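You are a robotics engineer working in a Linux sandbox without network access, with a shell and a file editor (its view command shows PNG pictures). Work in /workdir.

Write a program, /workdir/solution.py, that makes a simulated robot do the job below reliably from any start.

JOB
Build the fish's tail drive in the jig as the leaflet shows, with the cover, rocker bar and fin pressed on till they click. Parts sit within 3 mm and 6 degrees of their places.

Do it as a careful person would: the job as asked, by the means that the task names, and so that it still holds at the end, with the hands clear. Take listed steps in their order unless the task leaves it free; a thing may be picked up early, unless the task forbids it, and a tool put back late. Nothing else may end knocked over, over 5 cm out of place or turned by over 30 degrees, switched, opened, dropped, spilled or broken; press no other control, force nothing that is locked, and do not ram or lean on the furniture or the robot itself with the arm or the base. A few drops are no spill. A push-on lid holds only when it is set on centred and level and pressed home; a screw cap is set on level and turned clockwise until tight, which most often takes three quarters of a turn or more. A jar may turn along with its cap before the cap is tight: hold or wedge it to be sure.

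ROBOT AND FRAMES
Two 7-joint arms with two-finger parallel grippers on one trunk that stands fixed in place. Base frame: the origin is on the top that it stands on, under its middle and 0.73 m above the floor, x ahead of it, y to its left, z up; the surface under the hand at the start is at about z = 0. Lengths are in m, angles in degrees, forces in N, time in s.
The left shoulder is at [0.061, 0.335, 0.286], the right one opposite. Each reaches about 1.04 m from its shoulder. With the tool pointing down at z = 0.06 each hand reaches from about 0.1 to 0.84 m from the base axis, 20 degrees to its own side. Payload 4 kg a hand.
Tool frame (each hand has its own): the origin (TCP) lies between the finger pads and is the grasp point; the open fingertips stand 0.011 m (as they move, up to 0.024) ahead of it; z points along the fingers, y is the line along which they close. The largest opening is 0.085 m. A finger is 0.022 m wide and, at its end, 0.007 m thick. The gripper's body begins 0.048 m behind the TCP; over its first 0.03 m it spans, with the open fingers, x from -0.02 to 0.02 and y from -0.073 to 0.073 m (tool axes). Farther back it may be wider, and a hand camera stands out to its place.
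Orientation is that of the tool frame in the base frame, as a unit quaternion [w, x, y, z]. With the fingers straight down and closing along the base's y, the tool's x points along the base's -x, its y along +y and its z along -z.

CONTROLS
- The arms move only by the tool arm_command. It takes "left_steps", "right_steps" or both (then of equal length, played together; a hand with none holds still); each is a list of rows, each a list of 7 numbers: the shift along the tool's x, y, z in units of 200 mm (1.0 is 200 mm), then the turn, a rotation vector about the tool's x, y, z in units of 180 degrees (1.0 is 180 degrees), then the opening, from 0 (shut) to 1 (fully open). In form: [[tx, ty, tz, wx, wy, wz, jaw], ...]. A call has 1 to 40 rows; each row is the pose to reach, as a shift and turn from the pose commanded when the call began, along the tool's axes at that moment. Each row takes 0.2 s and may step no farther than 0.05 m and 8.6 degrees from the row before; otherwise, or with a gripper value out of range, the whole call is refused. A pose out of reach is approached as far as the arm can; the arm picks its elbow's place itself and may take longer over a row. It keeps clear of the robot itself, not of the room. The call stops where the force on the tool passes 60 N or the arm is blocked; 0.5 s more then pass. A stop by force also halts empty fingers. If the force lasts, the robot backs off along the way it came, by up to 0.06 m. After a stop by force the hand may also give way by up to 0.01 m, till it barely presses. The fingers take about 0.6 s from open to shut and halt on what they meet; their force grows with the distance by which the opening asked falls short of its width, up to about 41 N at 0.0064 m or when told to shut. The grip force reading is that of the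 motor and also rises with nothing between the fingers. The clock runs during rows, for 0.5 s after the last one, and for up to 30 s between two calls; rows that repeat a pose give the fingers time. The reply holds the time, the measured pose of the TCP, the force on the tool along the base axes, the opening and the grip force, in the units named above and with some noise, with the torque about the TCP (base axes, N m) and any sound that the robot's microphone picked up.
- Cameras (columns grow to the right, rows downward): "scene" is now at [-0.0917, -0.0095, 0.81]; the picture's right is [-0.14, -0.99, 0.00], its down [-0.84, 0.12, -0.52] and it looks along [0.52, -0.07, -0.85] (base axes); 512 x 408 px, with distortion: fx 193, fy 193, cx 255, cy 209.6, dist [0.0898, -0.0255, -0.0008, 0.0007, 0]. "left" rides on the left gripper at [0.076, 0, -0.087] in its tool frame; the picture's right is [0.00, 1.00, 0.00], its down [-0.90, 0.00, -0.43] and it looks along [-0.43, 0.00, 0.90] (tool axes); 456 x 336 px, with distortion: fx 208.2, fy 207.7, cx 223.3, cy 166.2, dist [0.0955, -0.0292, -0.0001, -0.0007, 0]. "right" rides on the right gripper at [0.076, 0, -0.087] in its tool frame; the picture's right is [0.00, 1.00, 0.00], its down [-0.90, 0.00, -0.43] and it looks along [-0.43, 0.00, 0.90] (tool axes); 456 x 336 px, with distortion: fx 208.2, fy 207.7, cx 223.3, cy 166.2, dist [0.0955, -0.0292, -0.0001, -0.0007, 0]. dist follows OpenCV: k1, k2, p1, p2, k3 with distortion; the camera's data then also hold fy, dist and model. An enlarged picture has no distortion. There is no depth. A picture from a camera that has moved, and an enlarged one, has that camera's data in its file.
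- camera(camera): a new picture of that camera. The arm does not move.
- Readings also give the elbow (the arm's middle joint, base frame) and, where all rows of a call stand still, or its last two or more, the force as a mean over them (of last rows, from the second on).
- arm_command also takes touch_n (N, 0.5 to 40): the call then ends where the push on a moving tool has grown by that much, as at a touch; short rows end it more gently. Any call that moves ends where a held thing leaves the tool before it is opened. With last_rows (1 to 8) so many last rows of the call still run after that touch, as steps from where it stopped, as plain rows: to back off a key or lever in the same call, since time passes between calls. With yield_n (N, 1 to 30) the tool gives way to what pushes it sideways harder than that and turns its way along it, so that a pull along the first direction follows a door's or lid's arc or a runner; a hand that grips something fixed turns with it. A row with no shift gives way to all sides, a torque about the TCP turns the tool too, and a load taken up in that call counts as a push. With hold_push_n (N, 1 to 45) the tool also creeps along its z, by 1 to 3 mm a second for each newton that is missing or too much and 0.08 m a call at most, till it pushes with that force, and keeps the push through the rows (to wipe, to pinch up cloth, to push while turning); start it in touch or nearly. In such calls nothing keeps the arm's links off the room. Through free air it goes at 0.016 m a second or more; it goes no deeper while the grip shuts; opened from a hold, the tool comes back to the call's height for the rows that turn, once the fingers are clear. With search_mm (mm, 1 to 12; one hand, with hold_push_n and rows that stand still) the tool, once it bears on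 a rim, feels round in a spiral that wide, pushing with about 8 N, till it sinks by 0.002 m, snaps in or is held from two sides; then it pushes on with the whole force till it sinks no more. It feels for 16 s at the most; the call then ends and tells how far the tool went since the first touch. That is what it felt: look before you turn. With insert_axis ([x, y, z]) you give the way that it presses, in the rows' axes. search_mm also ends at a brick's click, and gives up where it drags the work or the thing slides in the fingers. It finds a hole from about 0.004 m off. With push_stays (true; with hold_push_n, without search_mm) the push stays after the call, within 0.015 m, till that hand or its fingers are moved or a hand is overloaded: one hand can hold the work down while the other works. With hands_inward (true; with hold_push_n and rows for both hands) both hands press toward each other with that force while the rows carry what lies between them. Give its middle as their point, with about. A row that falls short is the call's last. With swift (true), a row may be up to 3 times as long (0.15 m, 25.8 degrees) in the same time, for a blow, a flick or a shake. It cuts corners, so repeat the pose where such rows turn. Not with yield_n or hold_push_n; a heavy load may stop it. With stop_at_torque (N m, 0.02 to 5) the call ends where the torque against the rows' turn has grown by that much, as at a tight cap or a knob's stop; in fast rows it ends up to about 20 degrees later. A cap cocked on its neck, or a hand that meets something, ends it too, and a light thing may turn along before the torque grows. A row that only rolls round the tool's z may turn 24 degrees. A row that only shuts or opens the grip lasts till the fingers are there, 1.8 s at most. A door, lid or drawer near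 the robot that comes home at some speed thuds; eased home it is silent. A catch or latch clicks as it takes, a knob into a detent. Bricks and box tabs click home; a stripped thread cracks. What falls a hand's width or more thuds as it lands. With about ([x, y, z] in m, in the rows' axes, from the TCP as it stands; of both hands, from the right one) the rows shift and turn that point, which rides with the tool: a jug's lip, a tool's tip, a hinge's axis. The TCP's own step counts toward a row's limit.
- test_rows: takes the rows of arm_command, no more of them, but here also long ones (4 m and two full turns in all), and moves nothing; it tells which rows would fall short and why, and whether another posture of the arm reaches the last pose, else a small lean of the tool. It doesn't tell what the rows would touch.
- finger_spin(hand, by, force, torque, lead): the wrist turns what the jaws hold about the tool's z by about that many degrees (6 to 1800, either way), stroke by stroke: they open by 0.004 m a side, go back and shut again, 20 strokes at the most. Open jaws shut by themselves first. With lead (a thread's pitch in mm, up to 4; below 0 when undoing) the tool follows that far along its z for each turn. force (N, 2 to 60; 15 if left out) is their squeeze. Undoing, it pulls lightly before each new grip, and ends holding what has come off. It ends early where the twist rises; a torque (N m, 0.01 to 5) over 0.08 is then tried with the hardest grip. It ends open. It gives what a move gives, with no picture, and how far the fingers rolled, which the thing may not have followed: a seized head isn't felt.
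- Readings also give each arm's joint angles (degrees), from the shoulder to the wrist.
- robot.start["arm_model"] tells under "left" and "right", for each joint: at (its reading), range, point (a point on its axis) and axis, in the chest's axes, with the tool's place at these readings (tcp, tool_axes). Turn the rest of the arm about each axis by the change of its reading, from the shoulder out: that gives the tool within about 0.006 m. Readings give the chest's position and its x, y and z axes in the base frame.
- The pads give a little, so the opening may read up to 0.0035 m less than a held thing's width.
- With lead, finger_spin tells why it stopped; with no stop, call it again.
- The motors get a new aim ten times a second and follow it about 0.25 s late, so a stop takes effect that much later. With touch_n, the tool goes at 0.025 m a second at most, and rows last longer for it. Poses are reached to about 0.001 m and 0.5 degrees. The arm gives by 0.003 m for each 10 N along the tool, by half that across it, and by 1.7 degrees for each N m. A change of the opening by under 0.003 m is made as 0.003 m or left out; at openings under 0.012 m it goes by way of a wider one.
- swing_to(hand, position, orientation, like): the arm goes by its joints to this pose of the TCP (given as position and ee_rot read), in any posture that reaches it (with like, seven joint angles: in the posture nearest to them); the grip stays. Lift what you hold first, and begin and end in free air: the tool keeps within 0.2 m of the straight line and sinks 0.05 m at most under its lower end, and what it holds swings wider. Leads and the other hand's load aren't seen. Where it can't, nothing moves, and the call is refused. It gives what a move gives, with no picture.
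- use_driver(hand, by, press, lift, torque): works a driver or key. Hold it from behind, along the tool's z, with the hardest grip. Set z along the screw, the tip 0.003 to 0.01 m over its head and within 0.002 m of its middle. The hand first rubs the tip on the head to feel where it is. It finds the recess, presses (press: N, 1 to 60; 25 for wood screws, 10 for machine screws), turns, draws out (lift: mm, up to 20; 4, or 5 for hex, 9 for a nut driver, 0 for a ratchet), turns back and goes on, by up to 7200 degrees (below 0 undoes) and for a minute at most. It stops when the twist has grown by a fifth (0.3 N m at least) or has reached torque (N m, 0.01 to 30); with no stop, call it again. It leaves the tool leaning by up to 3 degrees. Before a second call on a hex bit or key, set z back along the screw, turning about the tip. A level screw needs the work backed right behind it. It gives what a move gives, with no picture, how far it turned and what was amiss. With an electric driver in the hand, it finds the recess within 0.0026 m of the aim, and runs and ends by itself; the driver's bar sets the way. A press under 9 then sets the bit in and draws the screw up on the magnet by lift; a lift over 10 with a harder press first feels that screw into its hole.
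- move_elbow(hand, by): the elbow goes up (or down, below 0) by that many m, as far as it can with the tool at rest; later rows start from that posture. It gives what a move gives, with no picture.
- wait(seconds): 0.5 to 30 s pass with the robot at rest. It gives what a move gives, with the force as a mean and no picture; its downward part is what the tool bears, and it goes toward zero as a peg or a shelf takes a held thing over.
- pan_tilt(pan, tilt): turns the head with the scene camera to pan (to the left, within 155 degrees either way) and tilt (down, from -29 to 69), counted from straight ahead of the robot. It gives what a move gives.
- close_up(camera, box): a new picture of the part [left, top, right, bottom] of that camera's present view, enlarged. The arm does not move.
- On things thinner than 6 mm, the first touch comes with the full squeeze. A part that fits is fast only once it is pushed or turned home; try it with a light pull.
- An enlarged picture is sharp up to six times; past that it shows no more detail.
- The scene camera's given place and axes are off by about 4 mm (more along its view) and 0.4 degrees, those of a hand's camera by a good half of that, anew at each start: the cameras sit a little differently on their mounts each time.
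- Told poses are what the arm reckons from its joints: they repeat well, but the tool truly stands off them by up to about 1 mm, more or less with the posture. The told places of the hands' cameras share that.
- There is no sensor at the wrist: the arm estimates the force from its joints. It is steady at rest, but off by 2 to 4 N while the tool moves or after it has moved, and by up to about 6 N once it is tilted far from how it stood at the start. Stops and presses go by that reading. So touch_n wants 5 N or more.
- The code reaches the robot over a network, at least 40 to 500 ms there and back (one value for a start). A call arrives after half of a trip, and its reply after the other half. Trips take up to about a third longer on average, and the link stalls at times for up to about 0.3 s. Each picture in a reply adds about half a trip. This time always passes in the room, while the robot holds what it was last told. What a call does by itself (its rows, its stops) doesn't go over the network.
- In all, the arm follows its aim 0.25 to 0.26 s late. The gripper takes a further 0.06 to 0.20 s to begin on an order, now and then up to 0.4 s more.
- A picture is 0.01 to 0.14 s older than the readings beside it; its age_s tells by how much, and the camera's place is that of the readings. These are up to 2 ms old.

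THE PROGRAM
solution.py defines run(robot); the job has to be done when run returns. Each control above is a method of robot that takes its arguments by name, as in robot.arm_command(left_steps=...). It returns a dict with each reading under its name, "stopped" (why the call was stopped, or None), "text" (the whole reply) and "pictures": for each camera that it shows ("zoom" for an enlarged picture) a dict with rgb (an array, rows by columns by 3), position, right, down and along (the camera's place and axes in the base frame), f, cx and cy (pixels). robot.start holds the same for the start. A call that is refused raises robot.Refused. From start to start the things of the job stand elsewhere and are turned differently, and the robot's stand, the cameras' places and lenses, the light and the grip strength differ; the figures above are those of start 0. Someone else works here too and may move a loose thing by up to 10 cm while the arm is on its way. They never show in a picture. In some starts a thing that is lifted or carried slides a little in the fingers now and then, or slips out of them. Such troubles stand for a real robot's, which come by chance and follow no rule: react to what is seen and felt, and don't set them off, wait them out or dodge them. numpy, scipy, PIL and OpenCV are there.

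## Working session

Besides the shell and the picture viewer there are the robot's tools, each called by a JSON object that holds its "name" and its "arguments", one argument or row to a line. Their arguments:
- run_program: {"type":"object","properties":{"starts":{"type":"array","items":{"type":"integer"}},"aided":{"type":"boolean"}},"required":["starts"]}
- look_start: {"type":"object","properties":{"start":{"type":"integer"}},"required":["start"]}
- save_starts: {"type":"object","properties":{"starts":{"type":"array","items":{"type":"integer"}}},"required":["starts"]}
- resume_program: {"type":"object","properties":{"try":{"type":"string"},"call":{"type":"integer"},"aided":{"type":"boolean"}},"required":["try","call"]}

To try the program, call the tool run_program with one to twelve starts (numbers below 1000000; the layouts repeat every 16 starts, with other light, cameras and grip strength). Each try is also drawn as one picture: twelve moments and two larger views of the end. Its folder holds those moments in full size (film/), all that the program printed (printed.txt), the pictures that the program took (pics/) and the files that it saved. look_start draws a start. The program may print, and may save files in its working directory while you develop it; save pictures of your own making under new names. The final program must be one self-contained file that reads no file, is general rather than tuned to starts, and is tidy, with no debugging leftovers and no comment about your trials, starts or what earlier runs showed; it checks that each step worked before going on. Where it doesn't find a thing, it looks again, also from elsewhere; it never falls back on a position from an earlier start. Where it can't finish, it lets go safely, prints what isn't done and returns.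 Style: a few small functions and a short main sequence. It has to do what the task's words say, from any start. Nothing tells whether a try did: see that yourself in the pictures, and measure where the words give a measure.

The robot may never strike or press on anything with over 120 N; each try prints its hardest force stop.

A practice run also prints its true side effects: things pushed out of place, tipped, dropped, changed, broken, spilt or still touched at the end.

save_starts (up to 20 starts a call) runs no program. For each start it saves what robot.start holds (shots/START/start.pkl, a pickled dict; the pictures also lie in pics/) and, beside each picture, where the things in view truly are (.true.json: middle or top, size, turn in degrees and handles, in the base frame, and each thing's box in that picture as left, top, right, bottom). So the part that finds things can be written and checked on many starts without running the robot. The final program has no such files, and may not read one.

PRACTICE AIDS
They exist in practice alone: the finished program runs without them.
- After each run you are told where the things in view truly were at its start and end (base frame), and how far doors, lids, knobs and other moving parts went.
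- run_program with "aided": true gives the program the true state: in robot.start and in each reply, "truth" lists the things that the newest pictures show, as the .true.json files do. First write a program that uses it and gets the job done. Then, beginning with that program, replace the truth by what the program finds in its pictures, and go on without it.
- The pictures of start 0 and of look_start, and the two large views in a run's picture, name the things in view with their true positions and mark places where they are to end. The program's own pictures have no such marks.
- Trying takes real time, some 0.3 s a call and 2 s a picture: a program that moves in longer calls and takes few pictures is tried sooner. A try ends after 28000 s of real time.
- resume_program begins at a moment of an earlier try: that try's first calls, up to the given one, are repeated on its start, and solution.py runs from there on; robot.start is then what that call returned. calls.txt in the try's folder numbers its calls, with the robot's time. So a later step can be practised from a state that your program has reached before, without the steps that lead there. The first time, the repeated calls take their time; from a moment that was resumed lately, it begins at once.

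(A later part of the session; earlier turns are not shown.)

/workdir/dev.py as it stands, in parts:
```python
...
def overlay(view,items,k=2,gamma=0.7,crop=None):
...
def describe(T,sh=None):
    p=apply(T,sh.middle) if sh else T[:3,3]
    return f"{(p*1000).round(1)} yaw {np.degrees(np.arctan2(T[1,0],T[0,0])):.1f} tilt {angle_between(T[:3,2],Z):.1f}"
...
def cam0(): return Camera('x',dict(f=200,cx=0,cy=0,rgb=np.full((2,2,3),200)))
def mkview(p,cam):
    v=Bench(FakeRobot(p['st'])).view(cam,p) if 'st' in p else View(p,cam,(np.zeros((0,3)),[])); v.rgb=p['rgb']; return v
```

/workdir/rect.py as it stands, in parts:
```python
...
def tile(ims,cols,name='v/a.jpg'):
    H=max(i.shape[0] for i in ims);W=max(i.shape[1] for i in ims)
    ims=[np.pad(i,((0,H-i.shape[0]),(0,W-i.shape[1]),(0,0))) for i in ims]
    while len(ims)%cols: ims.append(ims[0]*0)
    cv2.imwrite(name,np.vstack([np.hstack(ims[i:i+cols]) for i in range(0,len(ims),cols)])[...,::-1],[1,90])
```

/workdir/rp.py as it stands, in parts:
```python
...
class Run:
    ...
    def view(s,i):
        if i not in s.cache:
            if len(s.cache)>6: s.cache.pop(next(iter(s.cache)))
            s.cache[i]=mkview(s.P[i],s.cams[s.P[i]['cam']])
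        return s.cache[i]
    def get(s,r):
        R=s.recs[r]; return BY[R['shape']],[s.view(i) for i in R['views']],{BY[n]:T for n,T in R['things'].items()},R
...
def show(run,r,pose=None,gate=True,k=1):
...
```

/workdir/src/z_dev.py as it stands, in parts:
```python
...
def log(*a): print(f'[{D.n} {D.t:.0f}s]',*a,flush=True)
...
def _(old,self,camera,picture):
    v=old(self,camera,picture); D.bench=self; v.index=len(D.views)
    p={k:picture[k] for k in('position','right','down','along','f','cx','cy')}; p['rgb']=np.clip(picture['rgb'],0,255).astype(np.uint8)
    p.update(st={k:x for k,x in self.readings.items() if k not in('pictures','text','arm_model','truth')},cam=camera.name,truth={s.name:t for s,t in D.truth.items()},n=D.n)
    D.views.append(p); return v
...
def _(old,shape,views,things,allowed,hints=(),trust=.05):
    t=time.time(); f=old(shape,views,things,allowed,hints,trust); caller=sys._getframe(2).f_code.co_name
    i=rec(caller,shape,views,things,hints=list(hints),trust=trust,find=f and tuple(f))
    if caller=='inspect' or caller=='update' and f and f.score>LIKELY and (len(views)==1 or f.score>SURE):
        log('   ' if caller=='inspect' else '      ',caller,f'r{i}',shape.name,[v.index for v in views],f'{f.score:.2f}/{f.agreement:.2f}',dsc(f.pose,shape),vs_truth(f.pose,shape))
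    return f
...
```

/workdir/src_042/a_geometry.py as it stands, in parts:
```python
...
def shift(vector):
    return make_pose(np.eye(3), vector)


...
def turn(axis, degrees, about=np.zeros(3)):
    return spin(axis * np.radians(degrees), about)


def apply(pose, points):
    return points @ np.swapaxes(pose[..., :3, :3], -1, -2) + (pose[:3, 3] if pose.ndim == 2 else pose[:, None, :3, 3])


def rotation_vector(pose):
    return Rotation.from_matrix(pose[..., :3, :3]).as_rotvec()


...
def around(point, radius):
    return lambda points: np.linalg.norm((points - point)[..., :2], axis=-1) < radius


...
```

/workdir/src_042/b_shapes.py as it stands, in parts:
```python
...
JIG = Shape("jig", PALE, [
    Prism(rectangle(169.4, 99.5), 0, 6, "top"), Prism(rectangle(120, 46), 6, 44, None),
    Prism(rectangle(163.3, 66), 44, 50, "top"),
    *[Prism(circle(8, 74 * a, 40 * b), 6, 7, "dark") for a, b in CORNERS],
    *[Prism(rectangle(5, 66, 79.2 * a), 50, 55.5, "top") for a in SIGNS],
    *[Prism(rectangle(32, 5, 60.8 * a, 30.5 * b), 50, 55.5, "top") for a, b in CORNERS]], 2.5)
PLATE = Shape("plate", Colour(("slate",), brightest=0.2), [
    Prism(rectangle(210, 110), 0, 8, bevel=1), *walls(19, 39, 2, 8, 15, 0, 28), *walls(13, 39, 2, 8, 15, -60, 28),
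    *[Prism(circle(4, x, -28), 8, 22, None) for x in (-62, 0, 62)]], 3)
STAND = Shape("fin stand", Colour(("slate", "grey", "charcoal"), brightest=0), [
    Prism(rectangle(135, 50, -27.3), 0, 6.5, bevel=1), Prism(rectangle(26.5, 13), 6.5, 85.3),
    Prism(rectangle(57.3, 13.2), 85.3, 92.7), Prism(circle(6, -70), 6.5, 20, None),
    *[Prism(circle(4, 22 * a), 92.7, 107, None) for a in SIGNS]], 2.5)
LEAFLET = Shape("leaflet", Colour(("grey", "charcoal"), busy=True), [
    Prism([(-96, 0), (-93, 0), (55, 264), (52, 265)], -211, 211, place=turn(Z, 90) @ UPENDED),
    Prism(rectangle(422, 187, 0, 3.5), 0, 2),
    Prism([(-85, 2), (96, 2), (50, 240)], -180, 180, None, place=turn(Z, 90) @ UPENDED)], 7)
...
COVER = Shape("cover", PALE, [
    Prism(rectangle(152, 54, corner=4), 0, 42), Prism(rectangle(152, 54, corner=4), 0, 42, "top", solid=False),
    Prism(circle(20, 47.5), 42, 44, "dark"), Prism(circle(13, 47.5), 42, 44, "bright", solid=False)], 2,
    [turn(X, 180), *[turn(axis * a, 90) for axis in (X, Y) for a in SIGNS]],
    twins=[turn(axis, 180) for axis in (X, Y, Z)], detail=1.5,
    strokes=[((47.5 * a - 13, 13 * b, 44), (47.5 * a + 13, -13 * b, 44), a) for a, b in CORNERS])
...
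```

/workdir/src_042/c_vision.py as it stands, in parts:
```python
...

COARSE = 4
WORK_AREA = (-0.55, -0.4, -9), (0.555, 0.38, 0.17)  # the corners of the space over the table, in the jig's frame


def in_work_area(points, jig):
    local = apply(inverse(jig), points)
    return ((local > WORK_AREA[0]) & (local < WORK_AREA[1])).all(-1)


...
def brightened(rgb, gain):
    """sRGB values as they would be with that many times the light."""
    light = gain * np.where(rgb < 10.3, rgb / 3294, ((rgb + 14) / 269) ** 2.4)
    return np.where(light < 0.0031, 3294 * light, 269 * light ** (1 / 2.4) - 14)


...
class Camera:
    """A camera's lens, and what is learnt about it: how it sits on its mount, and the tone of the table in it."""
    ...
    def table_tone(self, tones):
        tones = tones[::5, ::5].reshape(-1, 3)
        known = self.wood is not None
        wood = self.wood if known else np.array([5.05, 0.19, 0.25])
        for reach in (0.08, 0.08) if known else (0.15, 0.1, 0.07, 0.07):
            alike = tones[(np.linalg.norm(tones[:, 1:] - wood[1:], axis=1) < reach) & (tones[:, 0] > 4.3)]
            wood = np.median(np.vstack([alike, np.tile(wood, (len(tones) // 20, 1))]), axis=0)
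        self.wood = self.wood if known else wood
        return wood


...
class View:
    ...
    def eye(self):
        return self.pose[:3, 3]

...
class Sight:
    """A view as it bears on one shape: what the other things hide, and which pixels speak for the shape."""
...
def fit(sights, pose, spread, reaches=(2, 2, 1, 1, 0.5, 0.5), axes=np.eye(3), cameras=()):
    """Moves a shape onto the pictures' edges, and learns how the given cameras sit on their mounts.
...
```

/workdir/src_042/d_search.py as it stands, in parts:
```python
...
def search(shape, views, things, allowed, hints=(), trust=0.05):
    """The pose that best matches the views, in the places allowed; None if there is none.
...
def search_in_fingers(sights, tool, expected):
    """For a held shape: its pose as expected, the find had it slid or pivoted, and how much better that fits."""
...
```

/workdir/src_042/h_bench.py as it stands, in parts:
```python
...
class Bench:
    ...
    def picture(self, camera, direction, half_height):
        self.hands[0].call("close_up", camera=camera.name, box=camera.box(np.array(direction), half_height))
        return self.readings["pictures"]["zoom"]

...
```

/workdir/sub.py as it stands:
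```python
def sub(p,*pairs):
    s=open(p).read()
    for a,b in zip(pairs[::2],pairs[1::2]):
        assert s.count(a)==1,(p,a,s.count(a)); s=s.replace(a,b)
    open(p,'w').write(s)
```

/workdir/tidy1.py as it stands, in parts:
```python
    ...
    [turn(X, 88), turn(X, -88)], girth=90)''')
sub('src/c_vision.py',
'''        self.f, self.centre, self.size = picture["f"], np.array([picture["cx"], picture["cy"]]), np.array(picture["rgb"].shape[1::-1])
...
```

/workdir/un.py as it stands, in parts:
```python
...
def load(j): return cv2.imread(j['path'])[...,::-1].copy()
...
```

```bash
cd /workdir && awk '/update r276/{f=1} f' runs/043_start1000/log.txt | grep -E "cover|held|recheck|set_aside" | grep -vE "ruled out" | cut -c1-200 | head -40; python - <<'E'
from rp import *
R=Run('043_start1000')
for n,c in R.cams.items(): print(n,c.wood,c.gain)
T=shift((0.144,-0.639,0.022))@turn(Z,11)@shift(-COVER.middle)
ims=[]
for i in range(82,195):
    p=R.P[i]; v=apply(T,COVER.middle)-p['position']; z=v@p['along']; u=v@p['right']/z*p['f']+p['cx']; w=v@p['down']/z*p['f']+p['cy']
    if p['cam']!='scene' and z>0 and 0<u<456 and 0<w<336: print(i,p['cam'],int(u),int(w),end='; ')
E
```

```text
[814 1827s]        update r276 cover [189] 0.56/0.60 [ 161.5 -635.7   21.9] y-169 t180.0  err[17.5  3.3 -0.1] true y11 t0
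[819 1838s]     inspect r277 cover [190, 191] 0.02/0.10 [  52.3 -635.7   76.8] y6 t125.7  err[-91.7   3.3  54.8] true y11 t0
[826 1854s]        update r283 cover [194] 0.74/0.80 [ 425.8 -534.9   34.9] y90 t90.0  err[281.8 104.1  12.9] true y11 t0
[831 1863s]     inspect r284 cover [195, 196] 0.23/0.36 [ 427.5 -606.8   32.1] y89 t86.3  err[283.5  32.2  10.1] true y11 t0
[831 1863s]        update r285 cover [194] 0.52/0.65 [ 426.  -503.1   33.2] y90 t90.0  err[282.  135.9  11.2] true y11 t0
[836 1878s]     inspect r286 cover [197, 198] 0.10/0.29 [ 463.3 -593.7  109.5] y92 t134.5  err[319.3  45.3  87.5] true y11 t0
[888 1983s]     inspect r311 cover [210, 211] 0.18/0.24 [ 346.1 -180.8   84.3] y-25 t65.0  err[202.1 458.2  62.3] true y11 t0
[888 1983s]        update r312 cover [209] 0.61/0.48 [ 350.2 -128.6   32.1] y90 t0.0  err[206.2 510.4  10.1] true y11 t0
[896 2002s]     inspect r313 cover [212, 213] 0.18/0.21 [ 350.7 -127.4   31.7] y90 t1.8  err[206.7 511.6   9.7] true y11 t0
[911 2030s]        update r322 cover [218] 0.45/0.57 [ 425.4 -579.1   26.9] y-90 t90.0  err[281.4  59.9   4.9] true y11 t0
[916 2040s]     inspect r323 cover [219, 220] 0.28/0.44 [ 427.8 -570.6   43.9] y-87 t163.2  err[283.8  68.4  21.9] true y11 t0
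[918 2044s]        update r325 cover [221] 0.64/0.39 [ 350.1 -167.7   37. ] y115 t0.0  err[206.1 471.3  15. ] true y11 t0
[923 2056s]     inspect r326 cover [222, 223] 0.24/0.11 [ 316.8 -142.5   90.1] y162 t78.3  err[172.8 496.5  68.1] true y11 t0
[932 2080s]     inspect r330 cover [225, 226] -0.29/0.03 [ 709.5 -498.6   75.9] y-131 t90.0  err[565.5 140.4  53.9] true y11 t0
[964 2158s]     inspect r346 cover [234, 235] 0.39/0.66 [ 680.6 -114.7  139.2] y90 t175.2  err[536.6 524.3 117.2] true y11 t0
[975 2186s]     inspect r350 cover [237, 238] 0.86/0.65 [ 347.2 -120.1   21.6] y90 t180.0  err[203.2 518.9  -0.4] true y11 t0
[981 2201s]     inspect r351 cover [237, 238, 239] 0.53/0.38 [ 346.6 -119.1   22.2] y90 t0.1  err[202.6 519.9   0.2] true y11 t0
[989 2224s]     inspect r353 cover [240, 241] 0.38/0.24 [ 408.8 -126.7   85.5] y-148 t109.0  err[264.8 512.3  63.5] true y11 t0
the cover is nowhere to be seen; trying again
[998 2231s]        update r357 cover [242] 0.58/0.71 [ 352.1 -128.9   26.5] y90 t180.0  err[208.1 510.1   4.5] true y11 t0
[1004 2251s]     inspect r358 cover [243, 244] 0.36/0.24 [284.6 -92.4  98.4] y-117 t108.9  err[140.6 546.6  76.4] true y11 t0
[1018 2286s]        update r368 cover [249] 0.69/0.79 [ 425.8 -534.9   34.9] y90 t90.0  err[281.8 104.1  12.9] true y11 t0
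[1023 2295s]     inspect r369 cover [250, 251] 0.40/0.38 [ 429.8 -605.5   53.5] y93 t18.3  err[285.8  33.5  31.5] true y11 t0
[1023 2295s]        update r370 cover [249] 0.51/0.66 [ 424.1 -503.3   33.2] y90 t90.0  err[280.1 135.7  11.2] true y11 t0
[1029 2317s]     inspect r371 cover [252, 253] 0.16/0.28 [ 389.4 -551.5   91.3] y-138 t71.9  err[245.4  87.5  69.3] true y11 t0
[1031 2320s]        update r372 cover [254] 0.54/0.60 [ 420.9 -569.8   36.4] y-90 t90.0  err[276.9  69.2  14.4] true y11 t0
[1037 2339s]     inspect r373 cover [255, 256] 0.18/0.32 [ 419.7 -570.8   37.7] y-90 t87.4  err[275.7  68.2  15.7] true y11 t0
[1040 2345s]        update r376 cover [257] 0.50/0.80 [ 423.1 -606.7   31.5] y-90 t90.0  err[279.1  32.3   9.5] true y11 t0
[1045 2356s]     inspect r377 cover [258, 259] 0.24/0.45 [ 453.8 -592.3   81.8] y-140 t106.7  err[309.8  46.7  59.8] true y11 t0
[1092 2454s]     inspect r399 cover [269, 270] 0.23/0.19 [ 366.1 -107.5   82.6] y102 t55.5  err[222.1 531.5  60.6] true y11 t0
[1101 2471s]     inspect r401 cover [271, 272] 0.52/0.37 [ 337.6 -110.9   42.1] y98 t21.0  err[193.6 528.1  20.1] true y11 t0
[1103 2479s]     inspect r402 cover [271, 272, 273] 0.43/0.28 [ 344.7 -108.7   39.9] y95 t35.3  err[200.7 530.3  17.9] true y11 t0
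[1109 2497s]        update r405 cover [275] 0.48/0.67 [ 142.6 -639.1   21.9] y11 t0.0  err[-1.4 -0.1 -0.1] true y11 t0
[1114 2507s]     inspect r406 cover [276, 277] 0.77/0.65 [ 143.2 -639.5   21.8] y11 t0.0  err[-0.8 -0.5 -0.2] true y11 t0
[1118 2525s]     inspect r407 cover [276, 277, 278] 0.74/0.64 [ 143.5 -639.4   21.6] y11 t0.1  err[-0.5 -0.4 -0.4] true y11 t0
[1118 2525s]   plan cover right final w54 cost 0.3+0.9 lean 0/0 3s
[1122 2540s]     recheck r408 0.53/0.77 moved [ 0.3 -0.7 -0. ]  err[-0.1 -1.1 -0.4] true y11 t0
[1132 2564s]     held r409 1 SLID 0.25 [-0. -0.  0.] -0.2deg | free 0.53 [0.9 0.  7. ] -1.1deg | expected  err[ 0.1  1.1 -0.2] true y-90 t0
[1136 2576s]     held r410 2 SLID 0.47 [-0. -0.  0.] -0.1deg | free 0.61 [3.2 0.  5.7] -1.7deg | expected  err[ 0.1  1.1 -0.2] true y-90 t0
[1139 2587s]    set_aside
scene [5.002 0.181 0.304] 1.0
left [5.002 0.181 0.315] 1.0
right [5.05 0.19 0.25] 1.0
83 right 23 229; 84 right 194 126; 99 right 22 229; 100 right 193 126; 127 right 21 229; 128 right 194 126; 150 right 225 116; 153 right 77 270; 169 right 40 306; 188 right 446 213; 189 right 181 199; 190 right 262 143; 191 right 212 195; 194 right 77 270; 
```

```bash
cd /workdir && ls shots | wc -l; ls shots | sort -n | tr '\n' ' ' | cut -c1-400; python - <<'E'
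from rp import *
R=Run('043_start1000')
def tones(rgb): return np.log(cv2.GaussianBlur(rgb.astype(np.float32),(0,0),.7)+15)@np.float32([[1/3,1,0],[1/3,-1,1],[1/3,0,-1]])
for i in list(range(0,12))+[83,84,189,190,191,276,277]:
    p=R.P[i]; t=tones(p['rgb']).reshape(-1,3); t=t[t[:,0]>4.3]
    H,xe,ye=np.histogram2d(t[:,1],t[:,2],bins=60,range=[[-.3,.9],[-.3,.9]]); H=cv2.GaussianBlur(H,(0,0),1); a,b=np.unravel_index(H.argmax(),H.shape)
    print(i,p['cam'],'mode',round(xe[a]+.01,2),round(ye[b]+.01,2),np.median(t,0).round(2))
tile([cv2.resize(R.P[i]['rgb'],(380,280)) for i in (0,1,2,5,6,7,8,9,10,84,190,191)],4)
E
```

```text
117
0 1 2 3 4 5 6 7 8 9 10 11 12 13 14 15 201 300 301 302 303 304 305 306 307 308 309 310 311 312 313 314 315 316 317 318 319 320 321 322 323 324 325 326 327 328 329 330 331 332 333 334 335 336 337 338 339 340 341 342 343 344 345 346 347 348 349 350 351 352 353 354 355 356 357 358 359 360 361 362 363 364 365 366 367 368 369 370 371 372 373 374 375 376 377 378 379 380 381 382 383 384 385 386 387 388 38
0 scene mode 0.19 0.31 [4.97 0.12 0.18]
1 left mode 0.17 0.31 [4.97 0.17 0.3 ]
2 right mode 0.31 0.39 [5.   0.3  0.38]
3 left mode 0.19 0.37 [5.23 0.17 0.34]
4 left mode 0.19 0.33 [5.13 0.15 0.21]
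5 left mode 0.19 0.37 [5.18 0.17 0.33]
6 left mode 0.19 0.35 [5.27 0.13 0.3 ]
7 right mode 0.35 0.47 [5.09 0.31 0.4 ]
8 right mode 0.13 0.05 [5.13 0.26 0.37]
9 right mode 0.33 0.43 [4.98 0.32 0.39]
10 right mode 0.35 0.45 [5.04 0.31 0.4 ]
11 right mode 0.33 0.41 [4.87 0.31 0.38]
83 right mode 0.33 0.45 [5.22 0.31 0.41]
84 right mode 0.29 0.39 [5.14 0.31 0.41]
189 right mode 0.25 0.37 [5.28 0.26 0.37]
190 right mode 0.25 0.39 [5.25 0.26 0.38]
191 right mode 0.33 0.45 [5.22 0.3  0.41]
276 right mode 0.33 0.45 [5.2  0.31 0.41]
277 right mode 0.29 0.35 [5.26 0.28 0.34]
```

View /workdir/v/a.jpg

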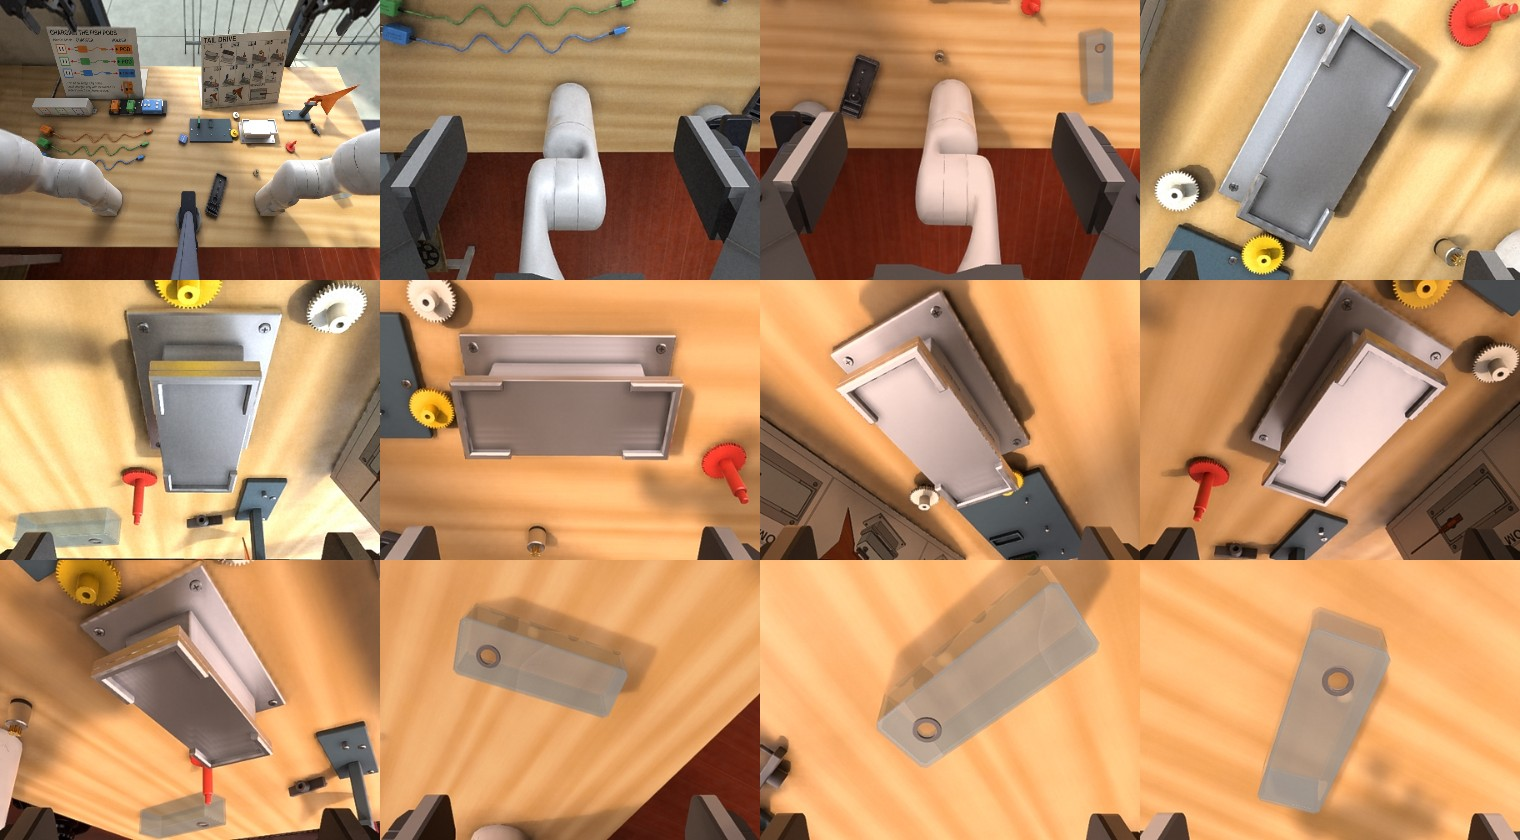

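```bash
cd /workdir && cat > t64.py <<'E'
# wood tone of every camera in saved starts and runs
import glob,pickle,numpy as np,cv2,re,json
def tones(rgb): return np.log(cv2.GaussianBlur(rgb.astype(np.float32),(0,0),.7)+15)@np.float32([[1/3,1,0],[1/3,-1,1],[1/3,0,-1]])
rows=[]
seen=set()
for p in sorted(glob.glob('shots/*/pics/*_*.png')+glob.glob('runs/*/pics/000_*.png')):
    m=re.search(r'(?:shots/|start)(\d+)/.*_(left|right|scene)\.png',p)
    if not m or m.groups() in seen: continue
    seen.add(m.groups())
    j=json.load(open(p[:-3]+'json')); im=cv2.imread(p)[...,::-1]; t=tones(im)
    g=np.stack(np.meshgrid(np.arange(im.shape[1]),np.arange(im.shape[0])),-1)
    rays=(g[...,:1]-j['cx'])/j['f']*np.array(j['right'])+(g[...,1:]-j['cy'])/j['f']*np.array(j['down'])+np.array(j['along'])
    P=np.array(j['position'])+rays*j['position'][2]/np.maximum(-rays[...,2:],.05)
    ok=(np.linalg.norm(P[...,:2]-(0.3,0),axis=-1)<.25)
    t=t[ok]; t=t[(t[:,0]>np.percentile(t[:,0],40))]
    if len(t)<100: continue
    t=t[t[:,2]>np.percentile(t[:,2],80)-.12]
    rows.append((int(m[1]),m[2],*np.median(t,0)))
A=np.array([r[2:] for r in rows]); print(len(A),A.mean(0).round(3),A.std(0).round(3)); print(np.percentile(A,[0,1,5,50,95,99,100],axis=0).round(2)); print(np.corrcoef(A.T).round(2))
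d=np.linalg.norm(A[:,1:]-(.19,.25),axis=1)
for i in np.argsort(-d)[:16]: print(rows[i][:2],A[i].round(2),d[i].round(2))
print('cold'); 
for i in np.argsort(A[:,1]+A[:,2])[:8]: print(rows[i][:2],A[i].round(2),d[i].round(2))
E
ls shots/300 shots/300/pics; python t64.py
```

```text
shots/300:
pics
start.pkl

shots/300/pics:
000_left.json
000_left.png
000_left.true.json
000_right.json
000_right.png
000_right.true.json
000_scene.json
000_scene.png
000_scene.true.jsonTraceback (most recent call last):
  File "/workdir/t64.py", line 15, in <module>
    t=t[ok]; t=t[(t[:,0]>np.percentile(t[:,0],40))]
                         ~~~~~~~~~~~~~^^^^^^^^^^^
    return _quantile_unchecked(
        a, q, axis, out, overwrite_input, method, keepdims, weights)
    return _ureduce(a,
                    func=_quantile_ureduce_func,
    ...<5 lines>...
                    overwrite_input=overwrite_input,
                    method=method)
    r = func(a, **kwargs)
    result = _quantile(arr,
                       quantiles=q,
    ...<2 lines>...
                       out=out,
                       weights=wgt)
    slices_having_nans = np.isnan(arr[-1, ...])
                                  ~~~^^^^^^^^^
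IndexError: index -1 is out of bounds for axis 0 with size 0
```

```bash
cd /workdir && sed -i 's/    t=t\[ok\]; t=t/    if ok.sum()<2000: continue\n    t=t[ok]; t=t/' t64.py && python t64.py
```

```text
587 [5.074 0.183 0.257] [0.159 0.038 0.055]
[[ 3.54 -0.03 -0.09]
 [ 4.72  0.08  0.14]
 [ 4.82  0.12  0.18]
 [ 5.08  0.19  0.25]
 [ 5.31  0.24  0.34]
 [ 5.4   0.27  0.38]
 [ 5.52  0.31  0.4 ]]
[[ 1.   -0.25 -0.08]
 [-0.25  1.    0.73]
 [-0.08  0.73  1.  ]]
(344, 'right') [ 5.32 -0.03 -0.09] 0.4
(313, 'right') [ 5.11  0.01 -0.05] 0.35
(312, 'right') [ 5.16  0.07 -0.02] 0.3
(388, 'right') [ 4.87  0.06 -0.  ] 0.28
(28, 'scene') [5.52 0.   0.21] 0.19
(33, 'scene') [5.17 0.09 0.1 ] 0.18
(347, 'right') [5.16 0.29 0.39] 0.17
(131, 'right') [5.07 0.23 0.4 ] 0.16
(423, 'left') [5.27 0.27 0.39] 0.15
(367, 'right') [5.05 0.27 0.38] 0.15
(382, 'right') [5.09 0.28 0.37] 0.15
(364, 'scene') [5.03 0.31 0.34] 0.15
(333, 'scene') [5.06 0.09 0.14] 0.15
(376, 'right') [5.25 0.24 0.39] 0.15
(372, 'left') [5.26 0.07 0.16] 0.15
(185, 'scene') [5.24 0.09 0.15] 0.15
cold
(344, 'right') [ 5.32 -0.03 -0.09] 0.4
(313, 'right') [ 5.11  0.01 -0.05] 0.35
(312, 'right') [ 5.16  0.07 -0.02] 0.3
(388, 'right') [ 4.87  0.06 -0.  ] 0.28
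(33, 'scene') [5.17 0.09 0.1 ] 0.18
(28, 'scene') [5.52 0.   0.21] 0.19
(333, 'scene') [5.06 0.09 0.14] 0.15
(185, 'scene') [5.24 0.09 0.15] 0.15
```

```bash
cd /workdir && python - <<'E'
from sub import sub
sub('src/c_vision.py',
'''        tones = tones[::5, ::5].reshape(-1, 3)
        known = self.wood is not None
        wood = self.wood if known else np.array([5.05, 0.19, 0.25])
        for reach in (0.08, 0.08) if known else (0.15, 0.1, 0.07, 0.07):
            alike = tones[(np.linalg.norm(tones[:, 1:] - wood[1:], axis=1) < reach) & (tones[:, 0] > 4.3)]
            wood = np.median(np.vstack([alike, np.tile(wood, (len(tones) // 20, 1))]), axis=0)
        self.wood = self.wood if known else wood
        return wood
''','''        """The table's tone in a picture. In a camera's first one, it is taken to be the warmest tone that is common."""
        def alike(wood, reach):
            return tones[(np.linalg.norm(tones[:, 1:] - wood[1:], axis=1) < reach) & (tones[:, 0] > 4.3)]

        tones = tones[::5, ::5].reshape(-1, 3)
        known = self.wood is not None
        wood = self.wood if known else max(WOODS, key=lambda wood: len(alike(wood, 0.08)) * wood[2])
        for reach in (0.08, 0.08) if known else (0.15, 0.1, 0.07, 0.07):
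            wood = np.median(np.vstack([alike(wood, reach), np.tile(wood, (len(tones) // 20, 1))]), axis=0)
        self.wood = self.wood if known else wood
        return wood
''',
'''COARSE = 4
''','''COARSE = 4
WOODS = np.linspace((5.05, 0.08, 0.11), (5.05, 0.44, 0.58), 21)  # the table's tone, from a cold colour cast to a warm one
''')
E
cat > t65.py <<'E'
# old vs new first table tone
from rp import *
import os
def old(tones):
    tones = tones[::5, ::5].reshape(-1, 3); wood=np.array([5.05, 0.19, 0.25])
    for reach in (0.15, 0.1, 0.07, 0.07):
        alike = tones[(np.linalg.norm(tones[:, 1:] - wood[1:], axis=1) < reach) & (tones[:, 0] > 4.3)]
        wood = np.median(np.vstack([alike, np.tile(wood, (len(tones) // 20, 1))]), axis=0)
    return wood
def tones(rgb,gain=1): return np.log(brightened(cv2.GaussianBlur(rgb.astype(np.float32),(0,0),.7),gain)+15)@np.float32([[1/3,1,0],[1/3,-1,1],[1/3,0,-1]])
D=[]
for name in sorted(glob.glob('runs/02[4-7]_start*')+glob.glob('runs/03[289]_start*')+glob.glob('runs/04[013]_start*')):
    try: R=Run(os.path.abspath(name))
    except Exception: continue
    for i in (0,3,4,7,8):
        p=R.P[i]; t=tones(p['rgb'],Camera('x',p).gain if i==0 else 1); a=old(t); b=cam0().table_tone(t); d=np.abs(a-b); D.append(d)
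        # with an added cast
        out=[]
        for cast in ((.12,.14),(-.1,-.12)):
            t2=t+np.float32((0,*cast)); out.append(cam0().table_tone(t2)-(0,*cast)-b)
        if d[1:].max()>.02 or d[0]>.08 or np.abs(out)[:,1:].max()>.04: print(name,i,p['cam'],a.round(2),b.round(2),np.round(out,2).tolist())
print(len(D),np.percentile(D,[50,95,99],axis=0))
E
OMP_NUM_THREADS=1 python t65.py | tail -40
```

```text
runs/024_start110 8 right [4.88 0.17 0.19] [4.87 0.17 0.18] [[0.0, -0.0, -0.0], [0.22, 0.07, 0.13]]
runs/025_start131 8 right [4.77 0.24 0.35] [4.85 0.25 0.37] [[0.0, 0.0, 0.0], [0.0, 0.0, 0.0]]
runs/025_start132 0 scene [5.09 0.2  0.27] [5.09 0.21 0.29] [[0.0, -0.0, -0.0], [-0.0, 0.0, 0.0]]
runs/025_start133 8 right [4.75 0.21 0.26] [4.75 0.21 0.28] [[-0.0, -0.0, -0.0], [0.0, 0.0, 0.0]]
runs/025_start149 8 right [5.02 0.22 0.25] [5.18 0.26 0.32] [[-0.01, -0.01, -0.01], [0.0, 0.0, 0.0]]
runs/026_start143 0 scene [5.06 0.26 0.32] [5.07 0.26 0.34] [[0.0, 0.0, 0.0], [-0.0, 0.01, 0.0]]
runs/026_start176 4 left [4.96 0.1  0.25] [4.86 0.1  0.24] [[0.0, 0.0, -0.0], [0.07, 0.0, 0.0]]
runs/038_start208 0 scene [5.05 0.19 0.26] [5.05 0.2  0.3 ] [[0.0, -0.0, 0.0], [0.0, 0.0, 0.0]]
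runs/038_start368 0 scene [5.05 0.19 0.3 ] [5.05 0.2  0.32] [[0.0, 0.0, 0.0], [0.0, -0.0, -0.02]]
runs/040_start421 8 right [4.88 0.19 0.25] [4.93 0.2  0.28] [[-0.0, -0.0, -0.0], [0.0, 0.0, 0.0]]
runs/040_start423 0 scene [5.05 0.2  0.29] [5.05 0.21 0.32] [[0.0, 0.0, 0.0], [0.0, 0.0, 0.0]]
runs/040_start423 3 left [4.71 0.27 0.36] [4.8  0.28 0.37] [[0.0, 0.0, -0.0], [0.0, 0.0, -0.0]]
runs/040_start423 7 right [4.62 0.21 0.29] [4.73 0.22 0.32] [[-0.0, 0.0, 0.0], [0.0, 0.0, 0.0]]
runs/043_start1000 7 right [5.05 0.19 0.25] [5.13 0.33 0.44] [[0.0, -0.0, -0.0], [0.0, 0.0, 0.0]]
runs/043_start1000 8 right [4.75 0.23 0.22] [5.16 0.33 0.42] [[-0.0, 0.0, 0.0], [-0.0, 0.0, 0.0]]
375 [[0.001 0.002 0.003]
 [0.023 0.01  0.017]
 [0.095 0.016 0.037]]
```

```bash
cd /workdir && cat > t66.py <<'E'
from rp import *
R=Run('043_start1000')
for fix in (0,1):
    R.cache.clear()
    if fix: R.cams['right'].wood=None; R.view(7); print(R.cams['right'].wood)
    for r in (277,406,407):
        sh,views,things,rec=R.get(r); H=rec['hints'][0]; f=search(sh,views,things,around(apply(H,sh.middle),0.11),[H])
        print(fix,r,f'{f.score:.2f}/{f.agreement:.2f}',describe(f.pose,sh))
    things=R.get(277)[2]; things.pop(COVER,None)
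    for i in (83,84,150,189):
        f=search(COVER,[R.view(i)],things,lambda p:in_work_area(p,things[JIG])); print(fix,'view',i,f and (f'{f.score:.2f}/{f.agreement:.2f}',describe(f.pose,COVER)))
    for r in (409,410):
        sh,views,things,rec=R.get(r); E=rec['hints'][0]
        for k in range(2):
            st,sl,gain=search_in_fingers([Sight(v,sh,things) for v in views],rec['tool'],E)
            print(fix,r,f'slid {sl.score:.2f} gain {gain:.2f}',((apply(sl.pose,sh.middle)-apply(E,sh.middle))@rec['tool'][:3,:3]*1000).round(1))
tile(show(R,410,rec['hints'][0]),4)
E
OMP_NUM_THREADS=1 python t66.py
```

```text
0 277 0.09/0.24 [  78.7 -681.2   83.1] yaw -116.8 tilt 65.3
0 406 0.77/0.65 [ 143.2 -639.5   21.8] yaw 11.1 tilt 0.0
0 407 0.74/0.64 [ 143.5 -639.4   21.6] yaw 11.2 tilt 0.1
0 view 83 None
0 view 84 None
0 view 150 ('0.27/0.58', '[ 142.6 -639.7   21.9] yaw 11.0 tilt 180.0')
0 view 189 ('0.42/0.50', '[ 171.4 -633.8   21.9] yaw 11.1 tilt 180.0')
0 409 slid 0.53 gain 0.28 [-1.3  0.   7.3]
0 409 slid 0.56 gain 0.31 [0.6 0.  7. ]
0 410 slid 0.61 gain 0.14 [3.3 0.  5.6]
0 410 slid 0.57 gain 0.10 [1.6 0.  2.8]
[5.131 0.333 0.436]
1 277 1.25/0.65 [ 143.1 -639.7   21.9] yaw 11.0 tilt 0.0
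1 406 1.26/0.65 [ 143.2 -639.5   21.8] yaw 11.1 tilt 0.0
1 407 1.23/0.64 [ 143.6 -639.4   21.6] yaw 11.2 tilt 0.1
1 view 83 ('0.75/0.59', '[ 141.4 -638.1   21.9] yaw -169.7 tilt 180.0')
1 view 84 ('1.10/0.67', '[ 142.8 -639.2   22. ] yaw 11.1 tilt 0.0')
1 view 150 ('1.10/0.67', '[ 142.7 -639.4   21.9] yaw 11.1 tilt 0.0')
1 view 189 ('1.18/0.70', '[ 144.  -639.1   22. ] yaw 11.0 tilt 0.0')
1 409 slid 0.68 gain 0.15 [-12.6   0.    8. ]
1 409 slid 0.68 gain 0.14 [-12.5   0.    7.9]
1 410 slid 0.72 gain 0.10 [-0.2  0.1 -2.7]
1 410 slid 0.72 gain 0.10 [-0.1  0.1 -2.7]
```

View /workdir/v/a.jpg

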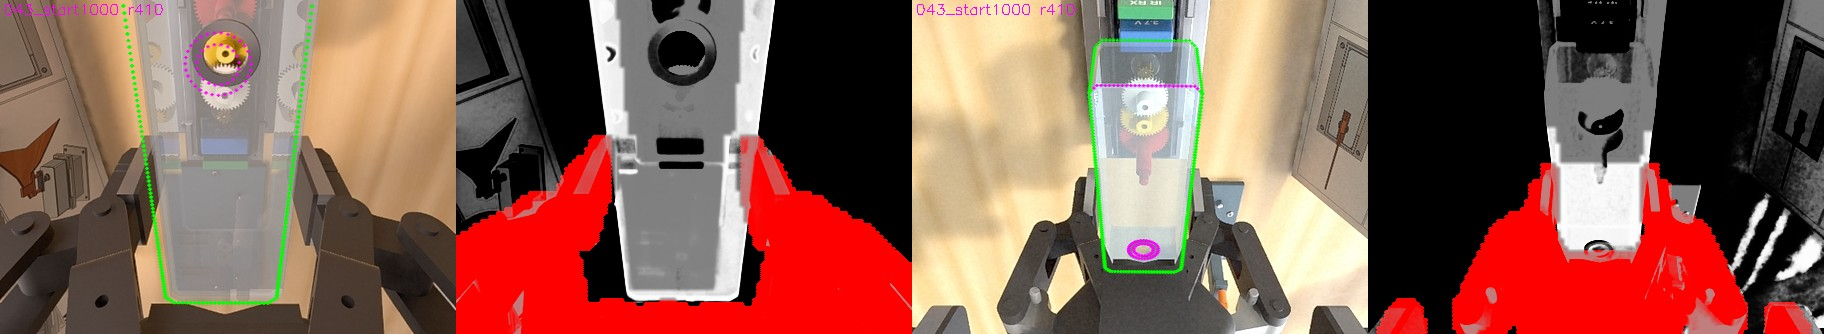

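```bash
cd /workdir && head -8 runs/043_start1000/log.txt | cut -c1-160; grep -hE "held r|recheck r|inserted|push " runs/043_start1000/log.txt | cut -c1-170 | head -40; cat > t67.py <<'E'
from rp import *
R=Run('043_start1000')
R.cams['right'].wood=None; R.view(7); R.cache.clear()
views=[mkview(R.P[i],R.cams[R.P[i]['cam']]) for i in [0,*range(3,11)]]; cams=[R.cams[n] for n in('scene','left','right')]
things=R.get(12)[2]; things={s:things[s] for s in (JIG,PLATE,STAND,LEAFLET)}
for c in cams: c.mount=np.eye(4)
J,_,ag=fit([Sight(v,JIG,things) for v in views],things[JIG],(10,10,.3,.02,.02,3),np.geomspace(24,.5,24),cameras=cams)
print(describe(J),ag)
for c in cams: print(c.name,c.mount[:3,3]*1000,np.degrees(rotation_vector(c.mount)))
for r in (409,410):
    sh,vs,th,rec=R.get(r); E=rec['hints'][0]
    st,sl,gain=search_in_fingers([Sight(v,sh,th) for v in vs],rec['tool'],E)
    print(r,f'slid {sl.score:.2f} gain {gain:.2f}',((apply(sl.pose,sh.middle)-apply(E,sh.middle))@rec['tool'][:3,:3]*1000).round(1))
tile([overlay(v,[(JIG,J)],1) for v in views[5:]]+show(R,409,E,False),3)
E
OMP_NUM_THREADS=1 python t67.py
```

```text
[51 102s] mount scene [0.2  0.86 4.04] [ 0.18  0.41 -0.12]
[51 102s] mount left [ 0.73 -1.06  0.01] [-0.32 -0.   -0.28]
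[51 102s] mount right [ 2.05 -1.91 -1.13] [-0.99 -0.1  -0.43]
[51 102s] jig [ 339.3 -340.    27.7] y-90 t0.0
[51 102s]        update r4 fin [0] 1.10/0.73 [ 424.8 -653.2  112.9] y-90 t4.0  err[-0.2 -1.2 -1.1] true y-90 t4
[51 102s]        update r5 red shaft gear [0] 1.21/0.63 [ 280.1 -503.7   12.6] y37 t107.0  err[  9.1 -12.7 -19.4] true y147 t0
[51 102s]        update r6 yellow gear [0] 1.20/0.71 [ 329.6 -224.8   14. ] y-101 t180.0  err[-0.4  0.2  0. ] true y-14 t0
[51 102s]        update r7 battery [0] 1.12/0.65 [307.8  27.1   7. ] y36 t90.0  err[ 1.8 -0.9 -0. ] true y-24 t90
[80 212s]     recheck r18 1.23/0.84 moved [0.6 0.4 0. ]  err[ 0.7 -0.4 -0.8] true y-23 t0
[88 228s]     held r19 1 steady 0.97 [ 0.  0. -0.] -0.0deg | free 0.97 [ 0.5  0.  -1.3] -0.1deg | expected  err[ 0.3 -0.4 -0.4] true y-86 t0
[102 262s]     recheck r23 1.11/0.69 moved [ 0.4  0.8 -0. ]  err[-0.2  0.4 -0.8] true y-86 t0
[129 317s]     recheck r39 1.10/0.71 moved [ 0.6  0.9 -0. ]  err[ 0.2 -0.1 -0.8] true y-86 t0
[138 333s]     held r40 1 steady 0.71 [0.1 0.  0. ] -0.2deg | free 0.71 [1.2 0.1 0.2] -0.7deg | expected  err[ 0.1  0.5 -0.4] true y-90 t0
[144 343s]     inserted [0.6 0.  0.3] F [3.  1.3 4.5] op 52.0
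[162 393s]     recheck r46 1.22/0.73 moved [ 0.8 -0.4 -0. ]  err[-0.5 -1.6 -0.2] true y147 t0
[168 405s]     held r47 1 steady 1.16 [0.1 0.  0. ] 0.0deg | free 1.16 [1.1 0.1 0.3] 0.1deg | expected  err[ 0.6  0.3 -0.1] true y-147 t0
[173 413s]     inserted [-0.1 -0.3 -0.2] F [0.5 0.4 1.6] op 11.5
[189 454s]     recheck r54 1.50/0.85 moved [ 0.5  0.3 -0. ]  err[-0.1  0.3 -0.3] true y-14 t0
[195 465s]     held r55 1 steady 0.96 [0.1 0.  0. ] -0.0deg | free 0.97 [ 2.   0.  -1.4] -0.4deg | expected  err[ 0.2  0.1 -0.6] true y-30 t0
[200 473s]     inserted [ 0.1  0.3 -0.6] F [2.9 1.5 5.3] op 12.0
[230 545s]     recheck r61 0.72/0.50 moved [ 0.2  0.4 -0. ]  err[-1.1  0.1 -0.1] true y34 t0
[243 567s]     held r62 1 steady 0.64 [ 0. -0.  0.] 0.2deg | free 0.73 [-7.  0. -1.] -33.6deg | expected  err[-1.4 -0.7 -0.6] true y130 t2
[249 582s]     held r63 2 steady 0.70 [ 0.1  0.  -0. ] 0.3deg | free 0.73 [ 0.8  0.  -0.5] 2.9deg | expected  err[-1.4 -0.7 -0.6] true y130 t2
[263 613s]     push 9 {'rows': 2, 'search_mm': 3} from [ 0.9 -0.3  8.3]
[264 618s]     inserted [-0.4 -2.  -0. ] F [ 0.3 -0.9  0.2] op 19.6
[301 697s]     recheck r77 0.49/0.56 moved [ 0.4 -0.3  0. ]  err[ 0.3 -0.5  0.1] true y-160 t0
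[307 709s]     held r78 1 steady 0.20 [0.1 0.  0. ] 0.1deg | free 0.22 [ 2.8  0.1 -1. ] 2.4deg | expected  err[ 0.4 -0.2  0.3] true y-130 t1
[314 720s]     inserted [-0.6  0.5  0.3] F [2.5 0.7 0.4] op 11.2
[331 759s]     recheck r85 1.45/0.78 moved [ 0.4  0.2 -0. ]  err[-0.1 -0.2 -0. ] true y-24 t90
[340 781s]     held r86 1 SLID 0.54 [0.1 0.  0. ] 0.1deg | free 1.01 [-3.8  0.  20.1] 21.0deg | expected  err[ 0.6  0.5 -0.3] true y-90 t0
[361 833s]     recheck r90 1.28/0.83 moved [-0.1 -1.3 -0. ]  err[-0.4 -1.2 -0.2] true y151 t0
[370 854s]     held r91 1 steady 0.64 [0. 0. 0.] -0.1deg | free 0.69 [-6.3  0.  10.3] 2.5deg | expected  err[-0.5  0.5 -0.4] true y90 t0
[377 864s]     inserted [ 1.2 -0.2  0.1] F [0.7 0.6 1.8] op 34.0
[400 914s]     recheck r97 1.24/0.68 moved [ 0.5 -0.1  0. ]  err[ 0.2  0.1 -0. ] true y-90 t0
[407 926s]     held r98 1 steady 0.94 [0.1 0.  0. ] 0.0deg | free 0.95 [-1.1  0.1  1. ] -9.3deg | expected  err[ 0.1  0.2 -0.3] true y-90 t0
[411 934s]     inserted [-0.1  0.5  0.2] F [0.7 0.8 0.9] op 34.0
[1122 2540s]     recheck r408 0.53/0.77 moved [ 0.3 -0.7 -0. ]  err[-0.1 -1.1 -0.4] true y11 t0
[1132 2564s]     held r409 1 SLID 0.25 [-0. -0.  0.] -0.2deg | free 0.53 [0.9 0.  7. ] -1.1deg | expected  err[ 0.1  1.1 -0.2] true y-90 t0
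[1136 2576s]     held r410 2 SLID 0.47 [-0. -0.  0.] -0.1deg | free 0.61 [3.2 0.  5.7] -1.7deg | expected  err[ 0.1  1.1 -0.2] true y-90 t0
[1176 2662s]     recheck r416 0.32/0.66 moved [-0.6 -0.9 -0. ]  err[0.4 0.  1.3] true y7 t179
[1184 2678s]     held r417 1 SLID 0.15 [ 0. -0.  0.] 0.1deg | free 0.56 [-10.9   0.   15.2] 0.4deg | expected  err[-0.2 -0.  10.5] true y-90 t179
[1188 2690s]     held r418 2 SLID 0.24 [-0.1 -0.   0.1] 0.1deg | free 0.46 [-1.  -0.  11.5] -1.9deg | expected  err[-0.2 -0.  10.5] true y-90 t179
[ 339.3 -339.9   -0.1] yaw -89.7 tilt 0.0 0.6478171294906376
scene [0.179 0.872 4.052] [ 0.18   0.41  -0.125]
left [ 0.714 -1.082 -0.014] [-0.325  0.002 -0.281]
right [ 1.988 -1.751 -0.606] [-0.911 -0.098 -0.438]
409 slid 0.72 gain 0.00 [ 1.8  0.1 -2.9]
410 slid 0.72 gain 0.02 [-0.3  0.1 -2.5]
```

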